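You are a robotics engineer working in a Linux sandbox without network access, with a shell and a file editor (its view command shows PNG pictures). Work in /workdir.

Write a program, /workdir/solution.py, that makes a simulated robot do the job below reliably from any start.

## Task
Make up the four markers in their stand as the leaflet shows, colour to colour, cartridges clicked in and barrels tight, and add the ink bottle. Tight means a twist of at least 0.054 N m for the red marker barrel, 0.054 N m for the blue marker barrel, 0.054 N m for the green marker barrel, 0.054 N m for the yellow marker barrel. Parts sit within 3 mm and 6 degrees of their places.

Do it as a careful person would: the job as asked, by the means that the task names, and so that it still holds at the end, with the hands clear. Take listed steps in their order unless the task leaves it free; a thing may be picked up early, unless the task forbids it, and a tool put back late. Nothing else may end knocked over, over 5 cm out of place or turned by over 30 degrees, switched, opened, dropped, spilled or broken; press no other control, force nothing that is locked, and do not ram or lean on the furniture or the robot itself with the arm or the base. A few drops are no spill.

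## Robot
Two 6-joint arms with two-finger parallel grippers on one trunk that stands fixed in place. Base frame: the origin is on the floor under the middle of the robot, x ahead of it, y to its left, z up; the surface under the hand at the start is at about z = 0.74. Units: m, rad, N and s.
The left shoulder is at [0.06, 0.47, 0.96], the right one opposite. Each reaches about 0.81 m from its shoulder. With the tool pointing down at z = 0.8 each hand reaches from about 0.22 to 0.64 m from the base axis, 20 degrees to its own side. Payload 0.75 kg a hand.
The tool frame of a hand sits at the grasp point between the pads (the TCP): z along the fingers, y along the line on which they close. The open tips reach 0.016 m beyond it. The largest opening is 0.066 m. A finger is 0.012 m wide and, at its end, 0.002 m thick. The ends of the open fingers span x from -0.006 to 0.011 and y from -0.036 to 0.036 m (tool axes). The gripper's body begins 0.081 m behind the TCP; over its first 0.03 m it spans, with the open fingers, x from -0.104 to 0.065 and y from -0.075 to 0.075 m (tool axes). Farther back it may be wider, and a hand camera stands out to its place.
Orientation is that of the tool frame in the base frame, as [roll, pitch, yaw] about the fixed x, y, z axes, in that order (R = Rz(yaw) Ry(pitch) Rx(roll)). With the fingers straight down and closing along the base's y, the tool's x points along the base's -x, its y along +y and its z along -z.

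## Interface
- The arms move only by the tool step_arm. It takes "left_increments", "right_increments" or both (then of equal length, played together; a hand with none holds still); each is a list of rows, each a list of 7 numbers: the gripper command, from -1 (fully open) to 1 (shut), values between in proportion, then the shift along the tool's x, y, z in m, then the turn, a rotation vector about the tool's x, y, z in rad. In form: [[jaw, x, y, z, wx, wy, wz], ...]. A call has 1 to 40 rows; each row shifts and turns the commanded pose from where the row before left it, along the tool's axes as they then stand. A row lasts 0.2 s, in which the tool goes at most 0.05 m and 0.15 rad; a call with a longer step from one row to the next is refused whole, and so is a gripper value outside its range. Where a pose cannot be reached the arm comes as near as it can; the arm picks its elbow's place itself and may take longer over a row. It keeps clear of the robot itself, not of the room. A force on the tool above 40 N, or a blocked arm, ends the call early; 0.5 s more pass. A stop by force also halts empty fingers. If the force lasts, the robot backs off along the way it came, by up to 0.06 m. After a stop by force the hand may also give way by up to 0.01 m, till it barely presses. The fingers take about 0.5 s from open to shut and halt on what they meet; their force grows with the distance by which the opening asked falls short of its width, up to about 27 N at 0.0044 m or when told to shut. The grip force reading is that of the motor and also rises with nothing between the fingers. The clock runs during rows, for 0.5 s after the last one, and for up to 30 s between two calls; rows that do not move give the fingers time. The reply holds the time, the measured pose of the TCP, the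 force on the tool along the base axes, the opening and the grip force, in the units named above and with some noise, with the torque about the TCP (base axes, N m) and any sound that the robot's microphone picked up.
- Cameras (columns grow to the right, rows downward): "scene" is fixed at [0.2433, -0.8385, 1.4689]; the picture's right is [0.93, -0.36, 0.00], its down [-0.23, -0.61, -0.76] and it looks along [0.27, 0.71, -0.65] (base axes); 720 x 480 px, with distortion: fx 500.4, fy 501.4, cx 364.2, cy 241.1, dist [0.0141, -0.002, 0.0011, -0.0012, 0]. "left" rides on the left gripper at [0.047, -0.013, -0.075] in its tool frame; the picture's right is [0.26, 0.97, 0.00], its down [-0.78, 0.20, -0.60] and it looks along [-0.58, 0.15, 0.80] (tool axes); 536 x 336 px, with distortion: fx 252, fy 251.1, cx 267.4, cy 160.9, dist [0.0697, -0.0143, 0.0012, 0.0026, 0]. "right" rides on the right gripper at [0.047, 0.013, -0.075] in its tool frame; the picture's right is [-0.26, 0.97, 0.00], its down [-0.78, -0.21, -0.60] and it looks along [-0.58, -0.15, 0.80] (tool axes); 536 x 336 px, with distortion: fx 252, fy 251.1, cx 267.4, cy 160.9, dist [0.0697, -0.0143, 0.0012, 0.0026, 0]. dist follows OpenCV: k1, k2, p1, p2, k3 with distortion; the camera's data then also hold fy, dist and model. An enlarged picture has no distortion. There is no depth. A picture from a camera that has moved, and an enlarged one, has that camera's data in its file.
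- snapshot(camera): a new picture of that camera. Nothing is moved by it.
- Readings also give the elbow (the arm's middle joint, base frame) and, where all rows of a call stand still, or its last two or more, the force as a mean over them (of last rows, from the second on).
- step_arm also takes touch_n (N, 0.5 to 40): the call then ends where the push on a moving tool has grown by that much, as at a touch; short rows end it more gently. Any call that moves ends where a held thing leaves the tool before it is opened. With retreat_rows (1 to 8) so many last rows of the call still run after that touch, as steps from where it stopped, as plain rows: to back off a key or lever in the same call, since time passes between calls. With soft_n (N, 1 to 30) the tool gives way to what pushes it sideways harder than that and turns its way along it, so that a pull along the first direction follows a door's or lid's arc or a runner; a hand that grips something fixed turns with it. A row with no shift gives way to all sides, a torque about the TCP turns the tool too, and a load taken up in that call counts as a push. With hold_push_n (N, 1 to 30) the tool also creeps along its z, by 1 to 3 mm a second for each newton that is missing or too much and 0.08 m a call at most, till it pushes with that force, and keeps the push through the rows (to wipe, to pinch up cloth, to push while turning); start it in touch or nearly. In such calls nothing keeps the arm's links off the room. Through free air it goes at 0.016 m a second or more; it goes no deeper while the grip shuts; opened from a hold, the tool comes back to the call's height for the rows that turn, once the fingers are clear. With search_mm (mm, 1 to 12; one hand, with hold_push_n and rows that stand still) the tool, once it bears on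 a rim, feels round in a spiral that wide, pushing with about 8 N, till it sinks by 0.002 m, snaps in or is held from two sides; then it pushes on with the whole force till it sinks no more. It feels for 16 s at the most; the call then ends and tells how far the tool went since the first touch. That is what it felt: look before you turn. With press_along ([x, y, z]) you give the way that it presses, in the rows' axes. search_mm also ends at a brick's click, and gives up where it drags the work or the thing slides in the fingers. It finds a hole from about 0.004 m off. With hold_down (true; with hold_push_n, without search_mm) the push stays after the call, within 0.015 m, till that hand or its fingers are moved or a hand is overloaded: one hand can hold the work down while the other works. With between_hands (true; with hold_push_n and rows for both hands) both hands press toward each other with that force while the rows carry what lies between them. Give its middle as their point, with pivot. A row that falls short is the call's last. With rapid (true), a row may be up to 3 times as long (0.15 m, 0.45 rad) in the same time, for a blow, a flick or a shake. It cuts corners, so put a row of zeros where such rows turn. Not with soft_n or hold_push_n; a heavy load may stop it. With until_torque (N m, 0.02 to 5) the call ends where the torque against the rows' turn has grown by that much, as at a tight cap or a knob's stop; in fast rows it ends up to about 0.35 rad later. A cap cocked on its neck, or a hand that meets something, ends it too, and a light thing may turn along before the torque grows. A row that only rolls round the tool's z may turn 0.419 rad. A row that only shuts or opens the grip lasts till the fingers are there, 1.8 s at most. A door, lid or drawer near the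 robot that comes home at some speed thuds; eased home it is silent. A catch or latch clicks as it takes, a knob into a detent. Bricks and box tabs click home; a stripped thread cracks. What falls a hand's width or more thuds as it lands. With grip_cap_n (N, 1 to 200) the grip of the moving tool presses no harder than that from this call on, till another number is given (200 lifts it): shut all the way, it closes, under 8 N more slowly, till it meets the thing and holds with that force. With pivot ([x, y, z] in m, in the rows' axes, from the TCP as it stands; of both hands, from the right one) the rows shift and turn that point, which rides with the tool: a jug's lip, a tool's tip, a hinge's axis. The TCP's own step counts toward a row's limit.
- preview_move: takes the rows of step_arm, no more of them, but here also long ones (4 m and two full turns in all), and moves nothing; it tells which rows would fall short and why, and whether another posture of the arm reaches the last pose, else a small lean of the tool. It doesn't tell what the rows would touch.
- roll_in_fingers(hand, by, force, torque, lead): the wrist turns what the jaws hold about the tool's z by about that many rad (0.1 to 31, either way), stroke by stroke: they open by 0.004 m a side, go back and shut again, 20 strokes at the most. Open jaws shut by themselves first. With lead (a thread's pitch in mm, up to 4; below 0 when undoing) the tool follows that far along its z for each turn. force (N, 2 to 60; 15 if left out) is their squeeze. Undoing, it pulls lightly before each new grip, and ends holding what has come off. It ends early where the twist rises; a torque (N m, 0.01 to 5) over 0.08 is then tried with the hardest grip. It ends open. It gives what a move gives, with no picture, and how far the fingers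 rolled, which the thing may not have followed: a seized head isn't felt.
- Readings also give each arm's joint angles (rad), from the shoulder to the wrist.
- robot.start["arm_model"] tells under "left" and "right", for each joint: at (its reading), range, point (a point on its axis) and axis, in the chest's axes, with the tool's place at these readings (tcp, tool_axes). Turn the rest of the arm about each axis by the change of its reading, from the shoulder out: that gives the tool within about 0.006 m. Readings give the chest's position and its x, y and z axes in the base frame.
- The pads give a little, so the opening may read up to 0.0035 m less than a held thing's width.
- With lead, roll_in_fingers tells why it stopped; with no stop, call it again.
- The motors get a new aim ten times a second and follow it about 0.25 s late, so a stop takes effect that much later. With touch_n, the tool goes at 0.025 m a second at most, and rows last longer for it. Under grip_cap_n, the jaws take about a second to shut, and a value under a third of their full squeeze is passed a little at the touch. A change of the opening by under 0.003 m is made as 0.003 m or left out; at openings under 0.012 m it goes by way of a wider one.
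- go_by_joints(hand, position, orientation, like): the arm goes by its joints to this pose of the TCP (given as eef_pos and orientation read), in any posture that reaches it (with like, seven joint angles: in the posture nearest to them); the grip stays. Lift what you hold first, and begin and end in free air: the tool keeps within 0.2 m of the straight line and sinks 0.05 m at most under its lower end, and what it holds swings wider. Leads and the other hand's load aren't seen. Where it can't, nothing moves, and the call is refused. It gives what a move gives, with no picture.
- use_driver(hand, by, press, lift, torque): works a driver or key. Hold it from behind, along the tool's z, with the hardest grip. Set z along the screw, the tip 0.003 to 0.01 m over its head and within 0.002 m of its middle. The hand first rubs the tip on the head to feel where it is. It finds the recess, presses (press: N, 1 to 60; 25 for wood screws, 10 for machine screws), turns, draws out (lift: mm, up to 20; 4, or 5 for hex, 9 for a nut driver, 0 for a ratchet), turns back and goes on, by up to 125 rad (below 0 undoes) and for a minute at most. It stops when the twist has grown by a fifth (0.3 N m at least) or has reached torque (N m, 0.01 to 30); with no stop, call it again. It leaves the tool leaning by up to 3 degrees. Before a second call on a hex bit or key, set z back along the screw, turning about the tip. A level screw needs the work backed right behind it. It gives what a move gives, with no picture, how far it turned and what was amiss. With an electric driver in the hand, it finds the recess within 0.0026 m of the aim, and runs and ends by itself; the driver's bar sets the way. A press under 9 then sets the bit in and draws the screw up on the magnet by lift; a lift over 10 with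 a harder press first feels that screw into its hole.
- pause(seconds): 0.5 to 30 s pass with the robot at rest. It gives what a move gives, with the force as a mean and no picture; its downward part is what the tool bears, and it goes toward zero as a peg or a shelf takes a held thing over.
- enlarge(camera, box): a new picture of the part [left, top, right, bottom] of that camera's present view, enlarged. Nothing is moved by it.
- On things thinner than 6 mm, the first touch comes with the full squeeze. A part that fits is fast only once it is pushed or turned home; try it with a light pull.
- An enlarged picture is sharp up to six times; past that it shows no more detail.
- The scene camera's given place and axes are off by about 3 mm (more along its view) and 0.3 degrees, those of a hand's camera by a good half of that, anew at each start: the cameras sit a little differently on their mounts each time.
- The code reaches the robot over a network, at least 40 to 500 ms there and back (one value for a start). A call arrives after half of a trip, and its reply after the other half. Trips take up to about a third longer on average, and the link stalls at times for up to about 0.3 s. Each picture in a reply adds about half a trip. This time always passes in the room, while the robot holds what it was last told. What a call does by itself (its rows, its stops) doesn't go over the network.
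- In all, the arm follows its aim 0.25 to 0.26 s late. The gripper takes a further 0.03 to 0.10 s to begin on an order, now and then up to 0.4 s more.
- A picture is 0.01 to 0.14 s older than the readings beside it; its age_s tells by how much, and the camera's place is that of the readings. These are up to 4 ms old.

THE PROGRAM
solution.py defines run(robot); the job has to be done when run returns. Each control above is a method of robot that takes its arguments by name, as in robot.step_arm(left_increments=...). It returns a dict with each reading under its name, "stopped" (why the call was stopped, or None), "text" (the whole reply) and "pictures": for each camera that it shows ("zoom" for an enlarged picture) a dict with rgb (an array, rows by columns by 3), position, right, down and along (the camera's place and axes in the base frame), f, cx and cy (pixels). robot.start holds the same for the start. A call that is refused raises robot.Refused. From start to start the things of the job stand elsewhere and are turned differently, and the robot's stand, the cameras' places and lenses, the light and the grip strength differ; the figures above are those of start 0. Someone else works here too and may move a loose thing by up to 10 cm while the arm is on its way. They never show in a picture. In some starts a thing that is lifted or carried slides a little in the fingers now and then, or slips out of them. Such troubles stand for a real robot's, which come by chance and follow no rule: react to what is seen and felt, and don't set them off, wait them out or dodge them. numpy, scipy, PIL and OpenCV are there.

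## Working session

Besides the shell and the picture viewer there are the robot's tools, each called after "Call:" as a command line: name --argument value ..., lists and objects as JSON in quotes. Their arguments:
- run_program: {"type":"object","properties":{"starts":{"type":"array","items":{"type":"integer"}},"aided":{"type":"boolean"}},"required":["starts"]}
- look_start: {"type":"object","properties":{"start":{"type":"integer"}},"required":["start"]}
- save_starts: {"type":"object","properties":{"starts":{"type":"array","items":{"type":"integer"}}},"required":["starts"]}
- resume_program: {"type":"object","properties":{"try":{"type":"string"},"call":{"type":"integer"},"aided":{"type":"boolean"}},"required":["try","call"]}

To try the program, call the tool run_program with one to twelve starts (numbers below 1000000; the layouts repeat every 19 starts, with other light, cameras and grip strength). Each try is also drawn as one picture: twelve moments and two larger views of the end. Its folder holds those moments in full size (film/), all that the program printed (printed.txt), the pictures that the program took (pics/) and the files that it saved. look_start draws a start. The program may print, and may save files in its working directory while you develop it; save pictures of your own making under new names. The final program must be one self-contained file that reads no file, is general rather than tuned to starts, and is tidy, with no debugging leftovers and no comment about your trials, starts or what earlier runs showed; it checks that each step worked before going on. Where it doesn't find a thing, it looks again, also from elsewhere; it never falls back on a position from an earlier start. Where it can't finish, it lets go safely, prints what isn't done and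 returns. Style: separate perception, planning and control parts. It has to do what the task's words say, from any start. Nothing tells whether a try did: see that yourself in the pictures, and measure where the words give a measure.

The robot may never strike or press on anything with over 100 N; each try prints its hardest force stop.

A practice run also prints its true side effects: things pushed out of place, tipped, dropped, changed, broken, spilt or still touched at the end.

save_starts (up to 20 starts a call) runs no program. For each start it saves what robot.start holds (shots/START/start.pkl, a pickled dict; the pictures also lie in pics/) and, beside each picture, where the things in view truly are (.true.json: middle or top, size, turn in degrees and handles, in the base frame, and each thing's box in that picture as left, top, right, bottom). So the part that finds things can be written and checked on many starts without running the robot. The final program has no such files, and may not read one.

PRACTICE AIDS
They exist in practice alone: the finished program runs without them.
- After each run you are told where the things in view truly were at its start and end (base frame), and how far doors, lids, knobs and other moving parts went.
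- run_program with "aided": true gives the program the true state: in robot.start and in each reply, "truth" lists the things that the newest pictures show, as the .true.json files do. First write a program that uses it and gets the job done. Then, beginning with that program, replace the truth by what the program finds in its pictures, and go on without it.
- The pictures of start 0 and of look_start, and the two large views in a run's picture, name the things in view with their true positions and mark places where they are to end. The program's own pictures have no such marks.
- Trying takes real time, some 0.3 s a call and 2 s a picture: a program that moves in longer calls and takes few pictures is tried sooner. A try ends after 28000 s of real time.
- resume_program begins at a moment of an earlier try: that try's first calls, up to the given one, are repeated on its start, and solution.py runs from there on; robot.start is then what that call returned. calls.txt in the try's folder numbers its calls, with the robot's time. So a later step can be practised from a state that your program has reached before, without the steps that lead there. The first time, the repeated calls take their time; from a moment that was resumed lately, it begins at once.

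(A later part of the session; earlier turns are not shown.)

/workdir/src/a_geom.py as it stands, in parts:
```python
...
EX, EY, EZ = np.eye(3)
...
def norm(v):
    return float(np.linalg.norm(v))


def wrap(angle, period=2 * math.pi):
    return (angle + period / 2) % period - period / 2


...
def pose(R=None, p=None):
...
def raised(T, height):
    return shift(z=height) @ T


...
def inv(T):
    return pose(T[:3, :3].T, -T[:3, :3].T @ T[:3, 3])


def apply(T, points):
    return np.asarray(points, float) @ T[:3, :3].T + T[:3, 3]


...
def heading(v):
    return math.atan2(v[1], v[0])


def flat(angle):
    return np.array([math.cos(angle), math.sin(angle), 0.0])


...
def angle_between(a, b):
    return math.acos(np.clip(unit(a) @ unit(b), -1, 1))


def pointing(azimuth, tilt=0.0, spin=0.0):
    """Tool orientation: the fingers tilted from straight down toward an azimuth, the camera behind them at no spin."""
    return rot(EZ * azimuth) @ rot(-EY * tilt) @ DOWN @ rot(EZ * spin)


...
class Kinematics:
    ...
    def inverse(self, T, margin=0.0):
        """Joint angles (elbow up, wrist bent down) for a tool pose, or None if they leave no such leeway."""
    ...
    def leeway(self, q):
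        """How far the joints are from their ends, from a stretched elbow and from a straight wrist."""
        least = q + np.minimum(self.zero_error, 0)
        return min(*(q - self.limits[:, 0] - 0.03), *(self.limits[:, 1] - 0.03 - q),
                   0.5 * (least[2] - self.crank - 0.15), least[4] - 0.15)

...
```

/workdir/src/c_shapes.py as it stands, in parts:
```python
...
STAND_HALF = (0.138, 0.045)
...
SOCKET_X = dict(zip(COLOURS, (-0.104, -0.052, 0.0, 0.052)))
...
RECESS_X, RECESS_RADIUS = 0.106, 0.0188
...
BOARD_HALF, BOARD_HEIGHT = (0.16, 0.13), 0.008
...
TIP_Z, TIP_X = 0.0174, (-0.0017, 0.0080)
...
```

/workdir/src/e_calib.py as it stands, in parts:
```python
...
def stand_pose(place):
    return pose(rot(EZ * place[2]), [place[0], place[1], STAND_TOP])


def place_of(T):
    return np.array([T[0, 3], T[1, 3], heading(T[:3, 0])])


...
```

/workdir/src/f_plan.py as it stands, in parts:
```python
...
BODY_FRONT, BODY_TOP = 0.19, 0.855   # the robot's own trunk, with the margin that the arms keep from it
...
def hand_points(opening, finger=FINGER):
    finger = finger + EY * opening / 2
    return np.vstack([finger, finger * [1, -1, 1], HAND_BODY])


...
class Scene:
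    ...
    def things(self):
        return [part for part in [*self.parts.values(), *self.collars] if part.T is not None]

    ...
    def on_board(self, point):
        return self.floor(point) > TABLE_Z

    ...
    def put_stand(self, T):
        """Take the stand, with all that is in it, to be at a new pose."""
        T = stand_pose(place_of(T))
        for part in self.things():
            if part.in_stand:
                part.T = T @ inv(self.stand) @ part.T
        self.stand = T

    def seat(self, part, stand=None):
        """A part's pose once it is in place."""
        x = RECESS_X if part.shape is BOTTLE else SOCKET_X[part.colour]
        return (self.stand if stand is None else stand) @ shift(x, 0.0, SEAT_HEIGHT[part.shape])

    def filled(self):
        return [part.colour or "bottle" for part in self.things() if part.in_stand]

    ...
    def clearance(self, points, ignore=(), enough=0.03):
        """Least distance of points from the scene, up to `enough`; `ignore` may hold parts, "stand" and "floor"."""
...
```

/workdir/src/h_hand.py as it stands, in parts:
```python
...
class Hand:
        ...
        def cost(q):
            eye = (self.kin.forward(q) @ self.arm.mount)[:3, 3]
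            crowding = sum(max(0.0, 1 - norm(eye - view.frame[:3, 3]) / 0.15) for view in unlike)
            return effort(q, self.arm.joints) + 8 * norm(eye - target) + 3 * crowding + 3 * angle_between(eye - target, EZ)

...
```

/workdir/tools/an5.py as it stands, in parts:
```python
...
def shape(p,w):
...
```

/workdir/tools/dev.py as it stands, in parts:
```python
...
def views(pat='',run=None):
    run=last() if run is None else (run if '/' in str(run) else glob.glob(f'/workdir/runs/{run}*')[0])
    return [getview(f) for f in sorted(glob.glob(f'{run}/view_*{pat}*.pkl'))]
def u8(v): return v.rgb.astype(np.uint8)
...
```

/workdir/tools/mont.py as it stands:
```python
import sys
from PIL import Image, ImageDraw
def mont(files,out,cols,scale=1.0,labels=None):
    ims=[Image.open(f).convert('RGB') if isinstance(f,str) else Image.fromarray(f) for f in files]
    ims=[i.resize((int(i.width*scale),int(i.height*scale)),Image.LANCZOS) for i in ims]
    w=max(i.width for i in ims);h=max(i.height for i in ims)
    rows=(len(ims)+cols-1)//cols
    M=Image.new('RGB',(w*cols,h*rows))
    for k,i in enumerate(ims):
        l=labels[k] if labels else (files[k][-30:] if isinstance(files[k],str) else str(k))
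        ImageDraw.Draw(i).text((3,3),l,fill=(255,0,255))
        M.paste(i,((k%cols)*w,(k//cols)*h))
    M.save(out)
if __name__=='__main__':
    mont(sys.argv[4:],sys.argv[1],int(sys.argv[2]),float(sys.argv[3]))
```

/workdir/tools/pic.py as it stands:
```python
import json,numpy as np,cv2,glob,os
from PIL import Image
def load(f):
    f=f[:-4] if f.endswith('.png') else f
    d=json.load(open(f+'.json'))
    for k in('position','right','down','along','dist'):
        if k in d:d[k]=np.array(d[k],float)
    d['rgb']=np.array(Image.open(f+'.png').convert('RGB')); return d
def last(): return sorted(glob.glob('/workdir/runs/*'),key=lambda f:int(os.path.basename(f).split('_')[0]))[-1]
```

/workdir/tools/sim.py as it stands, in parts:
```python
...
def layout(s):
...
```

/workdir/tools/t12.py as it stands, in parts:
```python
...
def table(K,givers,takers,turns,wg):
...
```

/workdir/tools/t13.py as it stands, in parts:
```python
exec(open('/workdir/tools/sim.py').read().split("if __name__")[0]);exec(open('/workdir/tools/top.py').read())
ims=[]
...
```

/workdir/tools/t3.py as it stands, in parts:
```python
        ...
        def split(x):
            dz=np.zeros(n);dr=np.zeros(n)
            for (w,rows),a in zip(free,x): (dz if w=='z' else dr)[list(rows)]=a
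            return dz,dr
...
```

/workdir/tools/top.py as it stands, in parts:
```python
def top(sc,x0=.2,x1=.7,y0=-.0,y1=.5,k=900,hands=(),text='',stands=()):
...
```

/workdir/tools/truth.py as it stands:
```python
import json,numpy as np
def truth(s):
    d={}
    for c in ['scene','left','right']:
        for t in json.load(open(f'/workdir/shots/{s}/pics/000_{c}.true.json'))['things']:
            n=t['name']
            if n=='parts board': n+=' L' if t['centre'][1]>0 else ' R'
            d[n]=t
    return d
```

```bash
cd /workdir; grep -l -i "drag\|shove\|recess" exp/*.py; for f in e5 e6 e7; do echo "== $f"; cat exp/$f.py | cut -c1-260; done; ls runs
```

```text
exp/base2.py
exp/e14.py
exp/e17.py
exp/e7.py
== e5
def run(robot):
    k=Link(robot);rng=np.random.default_rng(0)
    A={h:Arm(k,h,Kinematics(robot.start['arm_model'][h],np.array([0,0,.96]))) for h in('left','right')}
    D=[]
    for h,a in A.items():
        s=1 if h=='left' else -1
        n=0
        while n<45:
            p=np.array([rng.uniform(.25,.55),s*rng.uniform(.05,.5),rng.uniform(.92,1.0)])
            az=heading(p-a.kin.shoulder)
            q=a.kin.inverse(pose(tool(az+rng.uniform(-1.5,1.5),rng.choice([0,.4,.75]),rng.uniform(-1,1)),p),.1)
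            if q is None or q[4]<.35 or abs(q[3])>1.8: continue
            n+=1
            for j in range(2):
                here=a.aim.copy();r0=a.read_joints()
                if j: q=q+rng.choice([-1,1],6)*[.02,.06,.05,.03,.03,.03]
                if a.kin.inverse(a.kin.forward(q),.02) is None or q[2]<a.kin.crank+.2: break
                c=int(np.abs((q-here)/[.07,.07,.09,.14,.14,.14]).max())+(1 if j==0 else 4)
                a.send([here+(q-here)*i/c for i in range(1,c+1)],1)
                D.append((h,j,here,r0,a.aim.copy(),a.read_joints(),np.r_[a.reading('force'),a.reading('ft_torque')]))
        a.swing(a.solve(pose(tool(0),[.3,s*.4,1.0])))
    pickle.dump((D,robot.start['arm_model']),open('d.pkl','wb'))
    print(A['left'].kin.limits,A['left'].kin.crank,A['left'].kin.sense,A['right'].kin.sense)
== e6
def run(robot):
    k=Link(robot);rng=np.random.default_rng(0)
    A={h:Arm(k,h,Kinematics(robot.start['arm_model'][h],np.array([0,0,.96]))) for h in('left','right')}
    a=A['right'];D=[]
    def goj(q):
        T=a.kin.forward(q);t0=k.state['time_s']
        r=k.call('go_by_joints',hand='right',position=T[:3,3].tolist(),orientation=Rotation.from_matrix(T[:3,:3]).as_euler('xyz').tolist(),like=np.insert(q,2,0).tolist())
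        a.aim=q.copy();return r,round(r['time_s']-t0,1)
    def lag(tag): print(tag,((a.aim-a.read_joints())*1000).round(0),((a.kin.forward(a.aim)-a.read_pose())[:3,3]*1000).round(1))
    q0=a.solve(pose(tool(.5),[.4,-.25,.95]))
    r,t=goj(q0);print(r['text'][:700]);lag(f'goj {t}')
    for i in range(2): a.send([],2);lag(' rest')
    r,t=goj(q0);lag(f'goj same {t}')
    r,t=goj(a.read_joints());lag(f'goj here {t}')
    for rep in range(3):
        for sg in(1,-1):
            for i in range(3):
                q=a.aim+sg*np.array([.02,.05,.05,.03,.03,.03]);h=a.aim.copy()
                a.send([h+(q-h)*j/3 for j in(1,2,3)],1);lag(f' step {sg}')
        for i in range(4):
            q=q0+rng.uniform(-1,1,6)*[.4,.2,.2,.5,.3,1];h=a.aim.copy();a.send([h+(q-h)*j/8 for j in range(1,9)],0)
        h=a.aim.copy();a.send([h+(q0-h)*j/8 for j in range(1,9)],1);lag('back')
    r,t=goj(q0+.1);lag(f'goj {t}');r,t=goj(q0);lag(f'goj {t}')
    print(k.call('preview_move',right_increments=[[-1,0,0,-.4,0,0,0]])['text'][:600])
== e7
def run(robot):
    k,A=setup(robot);L,R=A['left'],A['right']
    t=k.truth['marker stand'];S=stand_pose([*t['centre'][:2],np.radians(t['yaw'])])
    park(L);G=calib(k,R,S);P,m=calibrate([G]);print('right alone',P,np.round(m,1),np.degrees(R.kin.zero_error))
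    park(R);G2=calib(k,L,S);P,m=calibrate([G2]);print('left alone',P,np.round(m,1),np.degrees(L.kin.zero_error))
    P,m=calibrate([G+G2]);print('both',P,'true',place_of(S),np.round(m,1),np.degrees(R.kin.zero_error),np.degrees(L.kin.zero_error))
    for s in G+G2: print('  ',mm(inv(stand_pose(P[0]))@s.stand()))
    park(L);S=stand_pose(P[0])
    rng=np.random.default_rng(0)
    for p,az,tilt in [([.31,-.2,.88],.8,0),([.44,-.08,.88],.8,0),([.42,0,.88],1.5,.9)]:
        g=pose(pointing(az,tilt),p);R.swing(R.kin.inverse(g));show(R,'swing',g)
        for i in range(5):
            g=shift(*rng.normal(0,.002,3))@g;n=k.n;e=R.settle(g);print('  settle',k.n-n,(e*1000).round(1),end='')
        print()
        for i in range(2):
            g=shift(z=-.015)@g;R.glide(g,.005);show(R,' down',g)
        g=shift(z=.05)@g;R.glide(g,.01);show(R,' up',g)
    # drag by the nearest hole
    holes=[apply(S,[x,0,0]) for x in(-.104,.106)];h=min(holes,key=lambda p:norm(p-R.kin.shoulder));az=heading(h-R.kin.shoulder)
    R.grip(0)
    for tilt in(0,.15,.3,.45):
        g=pose(pointing(az,tilt),h-EZ*.008)@shift(-TIP_MIDDLE,0,-TIP_Z)
        if R.kin.inverse(g,.08) is not None and R.kin.inverse(g@shift(z=-.05),.08) is not None: break
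    print('tilt',tilt)
    R.swing(R.kin.inverse(g@shift(z=-.06)));R.glide(g@shift(z=-.015));R.settle(g@shift(z=-.015));R.glide(g,.005);show(R,'in',g)
    d=unit(np.array([.33,-.1,.77])-h)*[1,1,0]
    for i in range(8):
        g=pose(p=d*.015)@g;R.follow([R.kin.inverse(pose(p=-d*.005*j)@g) for j in(2,1,0)]);show(R,'drag',g)
    keep(k,'drag',R.look())
    R.glide(R.tool@shift(z=-.06));R.grip(.066);park(R)
002_start9
003_start9
004_start9
005_start14
005_start7
006_start12
007_start12
008_start0
008_start1
008_start2
009_start0
010_start0
011_start0
011_start10
011_start2
012_start4
013_start4
014_start10
015_start1
015_start12
015_start7
016_start10
017_start10
018_start10
019_start10
020_start10
021_start10
022_start10
023_start10
024_start10
025_start10
026_start10
027_start10
028_start10
029_start10
030_start10
031_start10
032_start10
033_start10
034_start10
035_start10
```

```bash
cd /workdir; grep -l drag runs/*/printed.txt; for f in $(grep -l drag runs/*/printed.txt); do echo $f; grep -A12 "^tilt" $f | cut -c1-220; done; cat > tools/t14.py <<'E'
exec(open('/workdir/tools/sim.py').read().split("if __name__")[0])
L,R,sc=layout(0)
print(R.upper,R.fore,R.hand,R.shoulder)
for z in(.79,.85,.87,.90,.94,.96):
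    out=[]
    for lean in(0,5,10,15,20,25,30,36,42,50):
        r=max(r for r in np.arange(.3,.85,.005) if R.inverse(pose(pointing(.7,math.radians(lean)),R.shoulder*[1,1,0]+flat(.7)*r+EZ*z),.04) is not None)
        out.append(round(r,3))
    print(z,out)
for s in range(19):
    L,R,sc=layout(s);print(s,'front',round(sc.front,2),'back',round(sc.back,2),[(b[:2,3].round(3).tolist(),round(math.degrees(heading(b[:3,0])))) for b in sc.boards.values()],place_of(sc.stand).round(2))
E
python tools/t14.py
```

```text
runs/010_start0/printed.txt
runs/010_start0/printed.txt
tilt 0.3
in 189.6 [ 0.6078 -0.1726  0.7877] ('err', [-1.2, 0.1, -1.8], 0.3) lag [-3. 20. -7.  3. -6. -2.] F [-12.5, -6.7, 4.1] [-0.15, 0.19, 0.04] w 0.0 20.8
drag 191.1 [ 0.5993 -0.1734  0.7895] ('err', [4.7, -4.5, -0.1], 0.65) lag [ 10. -27.  15.   5.  -2.   0.] F [23.2, 9.1, -4.9] [-0.16, 0.09, 0.0] w 0.0 20.9
drag 192.5 [ 0.589  -0.1733  0.794 ] ('err', [9.0, -8.1, 4.5], 1.36) lag [ 24. -19.  15.  15.   1.   2.] F [23.1, 4.8, -5.0] [-0.06, 0.02, -0.02] w 0.0 20.1
drag 194.1 [ 0.5757 -0.1697  0.7965] ('err', [10.2, -8.2, 7.0], 1.42) lag [ 19. -14.  15.  10.   2.   7.] F [23.1, 7.1, -2.6] [-0.14, 0.05, 0.02] w 0.0 21.0
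drag 195.6 [ 0.5646 -0.1703  0.7969] ('err', [13.7, -12.4, 7.3], 1.71) lag [28. -7. 15. 14.  9. 12.] F [23.2, 5.3, -0.8] [-0.12, -0.01, 0.03] w 0.0 20.6
drag 197.1 [ 0.5523 -0.1705  0.7966] ('err', [15.8, -16.3, 7.0], 1.8) lag [36. -1. 19. 17.  7.  8.] F [23.2, 3.0, 1.1] [-0.06, -0.01, -0.04] w 0.0 20.0
drag 198.7 [ 0.5415 -0.1691  0.7962] ('err', [19.6, -18.6, 6.7], 2.31) lag [44.  6. 14. 18. 10. 11.] F [23.9, 1.1, 4.1] [-0.11, 0.09, -0.03] w 0.0 20.3
drag 200.2 [ 0.5297 -0.1664  0.7961] ('err', [22.3, -19.6, 6.6], 2.53) lag [48. 10. 19. 24.  9.  9.] F [25.0, -0.4, 5.1] [-0.11, 0.07, -0.04] w 0.0 20.6
drag 201.7 [ 0.5167 -0.1632  0.7962] ('err', [23.9, -20.1, 6.7], 2.53) lag [52. 13. 22. 24.  5. 11.] F [23.0, -2.6, 5.3] [0.12, -0.16, -0.02] w 0.0 20.4
0.30587896299026524 0.3000164828805244 0.1997177508385271 [ 0.06 -0.47  0.96]
0.79 [np.float64(0.595), np.float64(0.61), np.float64(0.63), np.float64(0.645), np.float64(0.66), np.float64(0.675), np.float64(0.69), np.float64(0.705), np.float64(0.715), np.float64(0.73)]
0.85 [np.float64(0.595), np.float64(0.61), np.float64(0.63), np.float64(0.645), np.float64(0.665), np.float64(0.68), np.float64(0.695), np.float64(0.715), np.float64(0.73), np.float64(0.745)]
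0.87 [np.float64(0.59), np.float64(0.605), np.float64(0.625), np.float64(0.64), np.float64(0.66), np.float64(0.675), np.float64(0.695), np.float64(0.715), np.float64(0.73), np.float64(0.745)]
0.9 [np.float64(0.585), np.float64(0.6), np.float64(0.62), np.float64(0.635), np.float64(0.655), np.float64(0.67), np.float64(0.69), np.float64(0.71), np.float64(0.725), np.float64(0.75)]
0.94 [np.float64(0.57), np.float64(0.59), np.float64(0.61), np.float64(0.625), np.float64(0.645), np.float64(0.66), np.float64(0.68), np.float64(0.7), np.float64(0.72), np.float64(0.745)]
0.96 [np.float64(0.565), np.float64(0.585), np.float64(0.6), np.float64(0.62), np.float64(0.64), np.float64(0.655), np.float64(0.675), np.float64(0.695), np.float64(0.715), np.float64(0.74)]
0 front 0.29 back 0.74 [([0.506, 0.205], 0), ([0.544, -0.479], 0)] [ 0.54 -0.09 -0.96]
1 front 0.29 back 0.74 [([0.506, 0.355], 0), ([0.507, -0.322], 3)] [0.49 0.06 0.12]
2 front 0.19 back 0.64 [([0.405, 0.296], -1), ([0.432, -0.348], -1)] [ 0.41  0.   -0.89]
3 front 0.24 back 0.69 [([0.456, 0.305], 0), ([0.469, -0.356], 6)] [ 0.48 -0.08  0.4 ]
4 front 0.24 back 0.69 [([0.457, 0.205], 5), ([0.469, -0.44], 8)] [ 0.48 -0.14  3.  ]
5 front 0.29 back 0.74 [([0.509, 0.246], 4), ([0.514, -0.377], -9)] [ 0.54 -0.03 -2.74]
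6 front 0.29 back 0.74 [([0.506, 0.305], 0), ([0.496, -0.312], -10)] [ 0.51 -0.01  0.79]
7 front 0.29 back 0.74 [([0.507, 0.149], 4), ([0.497, -0.512], -8)] [ 0.47 -0.16  1.62]
8 front 0.24 back 0.69 [([0.456, 0.255], 0), ([0.487, -0.422], 0)] [ 0.48 -0.06 -1.08]
9 front 0.24 back 0.69 [([0.455, 0.257], 2), ([0.452, -0.415], 7)] [ 0.46 -0.08 -0.49]
10 front 0.24 back 0.69 [([0.456, 0.286], 0), ([0.454, -0.385], 7)] [ 0.4  -0.02  1.15]
11 front 0.24 back 0.69 [([0.452, 0.253], -1), ([0.456, -0.346], 0)] [ 0.55 -0.04 -1.92]
12 front 0.24 back 0.69 [([0.455, 0.155], -2), ([0.471, -0.503], 8)] [ 0.59 -0.18  1.73]
13 front 0.29 back 0.74 [([0.509, 0.245], -3), ([0.519, -0.4], -5)] [ 0.52 -0.08 -0.58]
14 front 0.19 back 0.64 [([0.406, 0.341], 8), ([0.418, -0.32], 0)] [ 0.45  0.04 -0.28]
15 front 0.24 back 0.69 [([0.454, 0.21], -2), ([0.475, -0.473], -8)] [ 0.56 -0.13 -1.66]
16 front 0.24 back 0.69 [([0.455, 0.255], 1), ([0.458, -0.364], 8)] [ 0.52 -0.05  1.4 ]
17 front 0.29 back 0.74 [([0.509, 0.349], -1), ([0.521, -0.276], 2)] [0.51 0.02 0.03]
18 front 0.19 back 0.64 [([0.409, 0.291], -1), ([0.399, -0.354], -10)] [ 0.51 -0.02  1.27]
```

```bash
cd /workdir; cat > src/f_shove.py <<'E'


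# ======================================================================
# Planning: sliding the stand. Points on the table are complex numbers; a place is a middle and a heading.
# ======================================================================

STAND_GYRATION = 0.124   # the lever at which the stand turns as readily as it slides
FINGERTIP = np.array([0.003, 0.0, TIP_Z])
STROKE_STEP, STROKE_STEPS = 0.0125, 14
SOCKETS = np.array(list(SOCKET_X.values()))


def planar(points):
    points = np.asarray(points)
    return points[..., 0] + 1j * points[..., 1]


def spatial(point, height=0.0):
    return np.array([point.real, point.imag, height])


def on_stand(middles, headings, points):
    return np.asarray(middles)[..., None] + np.exp(1j * np.asarray(headings))[..., None] * points


def outside(points, half):
    return np.maximum(np.abs(points.real) - half[0], np.abs(points.imag) - half[1])


def corners(half):
    return np.array([a * half[0] + 1j * b * half[1] for a in (-1, 1) for b in (-1, 1)])


def crowding(scene, middles, headings):
    """How far the stand at each of many places intrudes on the other things, or strays from the safe part of the table."""
    own = on_stand(middles, headings, corners(STAND_HALF))
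    terms = [own.real.max(-1) - scene.back, scene.front + 0.06 - middles.real, BODY_FRONT + 0.02 - own.real.min(-1)]
    for board in scene.boards.values():
        middle, turn = planar(board[:3, 3]), planar(board[:3, 0])
        terms.append(0.004 - outside((own - middle) / turn, BOARD_HALF).min(-1))
        local = (middle + turn * corners(BOARD_HALF) - middles[..., None]) * np.exp(-1j * headings)[..., None]
        terms.append(0.004 - outside(local, STAND_HALF).min(-1))
    for part in scene.things():
        if not part.in_stand and not scene.on_board(part.middle):
            local = (planar(part.middle) - middles) * np.exp(-1j * headings)
            terms.append(part.shape.length / 2 + 0.01 - outside(local, STAND_HALF))
    return np.maximum(np.max(terms, 0), 0.0)


def within_reach(scene, reaches):
    """A measure of how far places are from having all sockets over the table and within each (arm, distance) given."""
    def shortfall(middles, headings):
        sockets = on_stand(middles, headings, SOCKETS)
        terms = [np.abs(sockets - planar(kin.shoulder)).max(-1) - reach for kin, reach in reaches]
        return np.max(terms + [max(scene.front, BODY_FRONT + 0.09) - sockets.real.min(-1)], 0)
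    return shortfall


def near_to(stand):
    """A measure of how far places are from being about a given one."""
    def shortfall(middles, headings):
        turn = wrap(headings - heading(stand[:3, 0]))
        return np.maximum(np.abs(middles - planar(stand[:3, 3])) - 0.03, 0.1 * (np.abs(turn) - 0.27))
    return shortfall


def contacts(scene):
    """The ways to slide the stand: a point of it, a direction, a wall's inward normal (0 in a hole) and a cost."""
    holes = {"bottle": (RECESS_X, 0.0), "red": (SOCKET_X["red"], 0.5)}
    ways = [(x, np.exp(1j * angle), 0, cost) for name, (x, cost) in holes.items() if name not in scene.filled()
            for angle in np.arange(24) * math.pi / 12]
    walls = [(x - normal * STAND_HALF[1], normal) for normal in (1j, -1j) for x in np.linspace(-0.11, 0.11, 7)]
    walls += [(1j * y - normal * STAND_HALF[0], normal) for normal in (1, -1) for y in (-0.02, 0.0, 0.02)]
    ways += [(point, normal * np.exp(1j * angle), normal, 0.2) for point, normal in walls for angle in (-0.35, 0.0, 0.35)]
    return [np.array(column) for column in zip(*ways)]


def slide(scene, arms, middles, headings):
    """Places and costs after every step of every straight stroke from each of some places (step, place, stroke)."""
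    points, directions, normals, costs = contacts(scene)
    way = on_stand(0j, headings, directions)
    tip = on_stand(middles, headings, points)
    middles, headings = middles[:, None], headings[:, None]
    allowed, worst, trail = crowding(scene, middles, headings), np.zeros(way.shape), []
    awkward = np.zeros((len(arms), *way.shape))
    for step in range(STROKE_STEPS):
        across = 1j * points * np.exp(1j * headings)
        force = way - across * (across.conj() * way).real / (STAND_GYRATION ** 2 + np.abs(points) ** 2)
        slipping = (force * (normals * np.exp(1j * headings)).conj()).real < 0.88 * np.abs(force * normals)
        middles = middles + STROKE_STEP * force
        headings = headings + STROKE_STEP * (across.conj() * force).real / STAND_GYRATION ** 2
        worst = np.maximum(worst, 100 * (crowding(scene, middles, headings) - allowed) + 99 * slipping)
        for k, kin in enumerate(arms):
            for at in (tip + way * STROKE_STEP * (step + 1), tip - way * 0.02 * np.abs(normals)):
                out = at - planar(kin.shoulder)
                lean = np.maximum(np.abs(out) - 0.575, 0) / 0.2
                overhang = lean * np.maximum(-(way.conj() * out).real / np.abs(out), 0)
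                beyond = (lean > 0.75) | (overhang > 0.5) | (at.real < BODY_FRONT + 0.025)
                awkward[k] = np.maximum(awkward[k], overhang + 99 * beyond)
        trail.append((middles, headings, 1 + costs + 0.03 * step + worst + awkward.min(0)))
    return [np.array(column) for column in zip(*trail)]


class Stroke:
    """A straight run of the shut fingers, in a hole of the stand or against its side."""

    def __init__(self, scene, contact, steps, middle, heading_after):
        point, direction, normal, _ = (column[contact] for column in contacts(scene))
        self.way = scene.stand[:3, :3] @ spatial(direction)
        self.in_hole, self.stand = normal == 0, stand_pose([middle.real, middle.imag, heading_after])
        play, depth = (-0.005, 0.02) if not self.in_hole else (0.012, 0.010) if point == RECESS_X else (0.0, 0.006)
        at = apply(scene.stand, spatial(point, -depth))
        self.start = at if self.in_hole else at - 0.022 * (scene.stand[:3, :3] @ spatial(normal))
        self.stations = [at + self.way * play, at + self.way * (play + steps * STROKE_STEP)]
        self.kin = self.R = None

    def tools(self, R):
        return [pose(R, point) @ pose(p=-FINGERTIP) for point in (self.start, *self.stations)]

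    def choose_hand(self, scene, arms):
        """Find the arm and the orientation that suit the stroke best. Returns whether there are any."""
        points, before, options = hand_points(0.0), scene.stand, []
        for kin, lean, veer, spin in itertools.product(arms, np.radians([0, 10, 20, 30, 40]), (0.0, -0.8, 0.8, -1.6, 1.6),
                                                       np.arange(8) * math.pi / 4):
            R = pointing(heading(self.start - kin.shoulder) + veer, lean, spin)
            tools = self.tools(R)
            joints = [kin.inverse(T, 0.05) for T in (raised(tools[0], 0.06), tools[0], tools[2], raised(tools[2], 0.06))]
            overhang = -R[:, 2] @ self.way + 0.1 * (1 - R[:, 0] @ self.way)
            if all(q is not None for q in joints) and np.ptp(joints, axis=0).max() < 0.9 and overhang < 0.55:
                ease = min(0.2, *(kin.leeway(q) for q in joints))
                options.append((3 * ease - 2 * max(overhang, 0) - 0.3 * lean - 0.1 * abs(joints[1][5]), kin, R))
        for _, kin, R in sorted(options, key=lambda option: -option[0]):
            gaps = []
            for stand, T in zip((before, before, self.stand), self.tools(R)):
                scene.put_stand(stand)
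                gaps += [scene.clearance(apply(T, points), ["stand"]), scene.clearance(apply(T, points[points[:, 2] < -0.03]))]
            scene.put_stand(before)
            if min(gaps) > 0.008:
                self.kin, self.R = kin, R
                return True
        return False


def next_stroke(scene, arms, shortfall):
    """The first stroke of the cheapest run of strokes that does away with a shortfall, or None."""
    middles, headings = planar(scene.stand[None, :3, 3]), np.array([heading(scene.stand[:3, 0])])
    idle, spent, firsts = 100 * (shortfall(middles, headings)[0] + 0.015), np.zeros(1), None
    for depth in range(4):
        middles, headings, costs = slide(scene, arms, middles, headings)
        spent = (costs + spent[:, None]).ravel()
        if depth == 0:
            openings, best = (middles[:, 0], headings[:, 0]), np.full(spent.shape, math.inf)
        firsts = np.arange(len(spent)) if depth == 0 else np.broadcast_to(firsts[:, None], costs.shape).ravel()
        middles, headings = middles.ravel(), headings.ravel()
        total = spent + 100 * np.maximum(shortfall(middles, headings) + 0.015, 0) + 100 * crowding(scene, middles, headings)
        np.minimum.at(best, firsts, total)
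        order = np.argsort(total)[:6000]
        cells = np.round(np.column_stack([middles.real, middles.imag, 0.12 * headings])[order] / 0.02)
        beam = order[np.sort(np.unique(cells, axis=0, return_index=True)[1])[:60]]
        middles, headings, spent, firsts = middles[beam], headings[beam], spent[beam], firsts[beam]
    for first in np.argsort(best)[:25]:
        step, contact = np.unravel_index(first, openings[0].shape)
        stroke = Stroke(scene, contact, step + 1, openings[0][step, contact], openings[1][step, contact])
        if best[first] < idle + 4 and stroke.choose_hand(scene, arms):
            return stroke
    return None
E
cat > tools/t15.py <<'E'
exec(open('/workdir/tools/sim.py').read().split("if __name__")[0]);exec(open('/workdir/tools/top.py').read())
rng=np.random.default_rng(int(os.environ.get('SEED',0)));ims=[]
def go(sc,arms,f,log,tr):
    for i in range(8):
        m,h=planar(sc.stand[:3,3]),heading(sc.stand[:3,0])
        if f(m,h)<=0: return
        s=next_stroke(sc,arms,f)
        if s is None: log.append(f'STUCK {f(m,h)*1000:.0f}');return
        n=norm(s.stations[1]-s.stations[0]);p=apply(inv(sc.stand),s.stations[0])
        log.append(f"{'L' if s.kin is arms[0] else 'R'}{('rec' if p[0]>0 else 'red') if s.in_hole else 'side'}{n*1000:.0f}/{math.degrees(angle_between(s.R[:,2],-EZ)):.0f}")
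        sc.put_stand(stand_pose(place_of(s.stand)+rng.normal(0,1,3)*[.003+.05*n,.003+.05*n,.02+.6*n]));tr.append(sc.stand)
    log.append('MANY')
for s in map(int,sys.argv[1:] or range(19)):
    L,R,sc=layout(s);home=sc.stand;log=[];t0=time.time();tr=[]
    go(sc,(L,R),within_reach(sc,[(R,.58),(L,.725)]),log,tr);work=sc.stand;log.append('||');n=len(tr)
    for p in sc.parts.values(): p.T=sc.seat(p);p.in_stand=True
    go(sc,(L,R),near_to(home),log,tr)
    print(s,*log,round(time.time()-t0,1))
    end=sc.stand;sc.put_stand(work)
    ims.append(top(sc,.15,.75,-.45,.3,400,text=str(s),stands=[(home,(0,0,0)),(end,(255,0,0))]))
mont(ims,'v/a.png',5,1)
E
python tools/t15.py
```

```text
0 Rred138/30 || Lside88/20 Rside50/20 1.1
1 Lrec175/40 Rrec25/10 || Rside125/30 Rside25/20 Lside75/40 60.3
2 Lside62/10 || Rside38/20 8.1
3 Lrec62/40 || Rside62/40 1.5
4 Rrec138/10 || Rside12/40 Lside50/30 STUCK 64 111.4
5 Rrec112/0 Rrec100/10 || Rside25/30 Lside50/30 Rside162/40 30.3
6 Rred75/0 Lside88/30 || Rside162/40 Lside37/30 2.2
7 Rrec162/10 Rrec112/10 || Lside150/40 Rside75/10 2.2
8 Lside75/40 || Rside75/20 Rside25/20 2.0
9 || 0.0
10 Lrec62/10 || Rside38/40 0.9
11 Rrec150/10 Lside138/30 || Rside88/20 STUCK 162 62.7
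12 Rrec175/30 Rside162/10 || STUCK 220 70.1
13 Rred100/10 || Lside100/40 2.9
14 Lside112/30 || Rside88/20 0.7
15 Rside175/30 || Lside75/20 Rside150/40 29.5
16 Rred175/0 Lrec25/20 || Rside100/30 Lside62/30 1.6
17 Lrec138/40 Lside25/10 || Rside88/20 Rside25/20 Rside62/30 33.0
18 Lrec162/30 Lrec37/0 || Lside25/0 Rside50/20 Lside125/20 22.2
```

```bash
cd /workdir; cat src/b_edges.py; python - <<'E'
exec(open('/workdir/tools/dev.py').read())
V=views('survey','017');mont([u8(v) for v in V],'v/a.png',4,.65)
E
```

```text
# ======================================================================
# Perception: colours and the fitting of outlines to pictures
# ======================================================================

COLOURS = ("red", "blue", "green", "yellow")
# hue (degrees in the log-chroma plane), hue tolerance, saturation from .. to
HUES = {"red": (0, 28, 0.30, 0.55), "blue": (130, 30, 0.33, 0.48), "green": (214, 32, 0.20, 0.40),
        "yellow": (278, 15, 0.28, 0.45), "wood": (308, 20, 0.10, 0.19),
        "pale wood": (308, 26, 0.04, 0.11), "mat": (137, 32, 0.07, 0.13)}


def ramp(x, low, high):
    return np.clip((x - low) / (high - low), 0, 1)


def chroma(rgb):
    logs = np.log(rgb + 8.0)
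    return logs[..., 0] - logs[..., 1], logs[..., 2] - logs[..., 1]


def likeness(rgb, name, white):
    """How well (0 to 1) picture colours match a named material; `white` is the table's colour."""
    light = (rgb / white).max(-1)
    if name == "dark":
        return 1 - ramp(light, 0.30, 0.48)
    a, b = chroma(rgb)
    a0, b0 = chroma(white)
    a, b = a - a0, b - b0
    saturation = np.hypot(a, b)
    if name == "white":
        return (1 - ramp(saturation, 0.15, 0.30)) * ramp(light, 0.12, 0.24)
    hue, tolerance, low, high = HUES[name]
    off = np.abs(wrap(np.degrees(np.arctan2(b, a)) - hue, 360))
    score = (1 - ramp(off, 0.7 * tolerance, 1.3 * tolerance)) * ramp(saturation, low, high) * ramp(light, 0.05, 0.10)
    if name == "mat":
        score = score * (1 - ramp(saturation, 0.36, 0.48))
    if "wood" in name:
        score = score * (1 - ramp(saturation, 0.75, 0.95))
    return score


def white_of(view):
    """Colour of the table top: the commonest bright, nearly grey colour that isn't the mats' blue."""
    rgb = cv2.blur(view.rgb, (5, 5))[::3, ::3].reshape(-1, 3)
    a, b = chroma(rgb)
    grey = (np.hypot(a, b) < 0.25) & (b - a < 0.17) & (rgb.max(1) < 252) & (rgb.mean(1) > 70)
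    if grey.sum() < 50:
        return np.full(3, 240.0)
    rgb = rgb[grey]
    light = rgb.mean(1)
    return np.median(rgb[light >= np.percentile(light, 65)], axis=0)


class Outline:
    """Points on a thing's edges: direction of the edge, the way to its inner side, and that side's material."""

    def __init__(self):
        self.parts = []

    def add(self, points, tangents, inward, material, weight=1.0, tag=""):
        points = np.asarray(points, float).reshape(-1, 3)
        if len(points):
            count = len(points)
            self.parts.append((points, np.broadcast_to(tangents, points.shape), np.broadcast_to(inward, points.shape),
                               np.full(count, material, object), np.full(count, weight), np.full(count, tag, object)))

    def add_line(self, a, b, inward, material, spacing, weight=1.0, tag=""):
        a, b = np.asarray(a, float), np.asarray(b, float)
        count = max(2, int(round(norm(b - a) / spacing)))
        along = (np.arange(count)[:, None] + 0.5) / count
        self.add(a + along * (b - a), unit(b - a), inward, material, weight, tag)

    def arrays(self):
        if not self.parts:
            return [np.zeros((0, 3))] * 3 + [np.zeros(0, object), np.zeros(0), np.zeros(0, object)]
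        return [np.concatenate(column) for column in zip(*self.parts)]


def find_edges(view, pixels, normals, materials, reach):
    """Offset along each outward normal to the likeliest edge with that material inside, and its quality."""
    step, gap = 0.5, 5
    offsets = np.arange(-reach - 5, reach + 5.01, step)
    line = pixels[:, None] + offsets[None, :, None] * normals[:, None]
    side = np.column_stack([-normals[:, 1], normals[:, 0]])[:, None]
    profile = sum(view.sample(line + k * side) for k in (-1.0, 0.0, 1.0)) / 3
    slope = np.linalg.norm(ndimage.gaussian_filter1d(profile, 1.8, axis=1, order=1), axis=-1) / step
    smooth = ndimage.gaussian_filter1d(profile, 1.0, axis=1)
    inner, outer = np.roll(smooth, gap, axis=1), np.roll(smooth, -gap, axis=1)
    contrast = np.linalg.norm(inner - outer, axis=-1) / (0.5 * np.linalg.norm(inner + outer, axis=-1) + 30)
    match, sharp = np.zeros(slope.shape), ramp(contrast, 0.04, 0.22)
    for name in set(materials):
        rows = materials == name
        if name == "shade":
            match[rows] = ramp(outer[rows].sum(-1) / (inner[rows].sum(-1) + 20), 1.1, 1.6)
        elif name == "crease":
            match[rows] = ramp(np.sum(unit(inner[rows]) * unit(outer[rows]), -1), 0.95, 0.98)
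            sharp[rows] = ramp(contrast[rows], 0.02, 0.08)
        elif name == "white":
            match[rows] = 0.6 * likeness(inner[rows], name, view.white)
        else:
            match[rows] = likeness(inner[rows], name, view.white) * (1 - 0.9 * likeness(outer[rows], name, view.white))
    peak = (slope >= np.roll(slope, 1, axis=1)) & (slope > np.roll(slope, -1, axis=1)) & (np.abs(offsets) <= reach)
    quality = peak * match * sharp * (view.sample(line, view.hidden) < 0.5)
    best = np.argmax(quality * np.exp(-0.5 * (offsets / reach) ** 2) * slope ** 0.3, axis=1)
    best = np.clip(best, 1, len(offsets) - 2)
    rows = np.arange(len(pixels))
    before, at, after = slope[rows, best - 1], slope[rows, best], slope[rows, best + 1]
    fraction = np.clip(0.5 * (before - after) / np.minimum(before - 2 * at + after, -1e-6), -0.5, 0.5)
    return offsets[best] + step * fraction, quality[rows, best]


class Fit:
    """A fitted pose and its covariance, with the outline's points that were tried and the count and share found."""

    def __init__(self, T, covariance, tried=0, count=0, support=0.0, rms=9.0):
        self.T, self.covariance, self.tried, self.count, self.rms = T, covariance, tried, count, rms
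        self.support = self.score = support


def measure_outline(view, shape, T, reach):
    """Match a shape, posed in the view's outer frame, against the picture's edges."""
    C = inv(view.frame) @ T
    points, tangents, inward, materials, weights, tags = shape(inv(C)[:3, 3]).arrays()
    seen = apply(C, points)
    pixels = view.project(seen)
    keep = view.inside(pixels, 3) & (seen[:, 2] > 0.015)
    if len(points):
        keep &= view.sample(pixels, view.hidden) < 0.5
    if keep.sum() < 4:
        return None
    points, pixels, seen = points[keep], pixels[keep], seen[keep]
    along = unit(view.project(seen + 1e-4 * tangents[keep] @ C[:3, :3].T) - pixels)
    normals = np.column_stack([-along[:, 1], along[:, 0]])
    inner = view.project(seen + 1e-4 * inward[keep] @ C[:3, :3].T) - pixels
    normals *= -np.sign(np.sum(normals * inner, 1, keepdims=True) + 1e-12)
    offsets, quality = find_edges(view, pixels, normals, materials[keep], reach)
    return {"points": points, "pixels": pixels, "normals": normals, "offsets": offsets, "quality": quality,
            "weights": weights[keep], "tags": tags[keep]}


def fit_outline(views, shape, T, spread, reaches=(12, 6, 3, 2), prior=None):
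    """Refine a pose so that the shape's outline lies on the pictures' edges.

    `shape(eye)` gives the outline seen from `eye`; `spread` is the prior's deviation along and about the shape's axes.
    """
    prior = T if prior is None else prior
    information = np.diag(1 / np.square(spread))
    result = Fit(T, np.diag(np.square(spread)))
    for reach in reaches:
        found = [(v, m) for v in views for m in [measure_outline(v, shape, T, reach)] if m is not None]
        if not found:
            break

        def distances(X):
            return np.concatenate([np.sum((v.pixels(apply(X, m["points"])) - m["pixels"]) * m["normals"], 1)
                                   for v, m in found])

        offsets, quality, weights = (np.concatenate([m[key] for _, m in found])
                                     for key in ("offsets", "quality", "weights"))
        J = np.column_stack([distances(T @ twist(1e-5 * axis)) / 1e-5 for axis in np.eye(6)])
        step = np.zeros(6)
        from_prior = untwist(inv(prior) @ T)
        for scale in np.geomspace(reach, max(0.2 * reach, 0.6), 6):
            residual = offsets - J @ step
            w = weights * quality / (1 + (residual / scale) ** 2) ** 2 / max(scale, 1.0) ** 2
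            H = J.T @ (J * w[:, None]) + information
            step = np.linalg.solve(H, J.T @ (w * offsets) - information @ from_prior)
        T = T @ twist(step)
        residual = offsets - J @ step
        good = (quality > 0.2) & (np.abs(residual) < 1.5)
        rms = math.sqrt(np.mean(residual[good] ** 2)) if good.any() else 9.0
        result = Fit(T, np.linalg.inv(H), len(good), int(good.sum()), float(np.sum(weights * good) / np.sum(weights)), rms)
    return result
```

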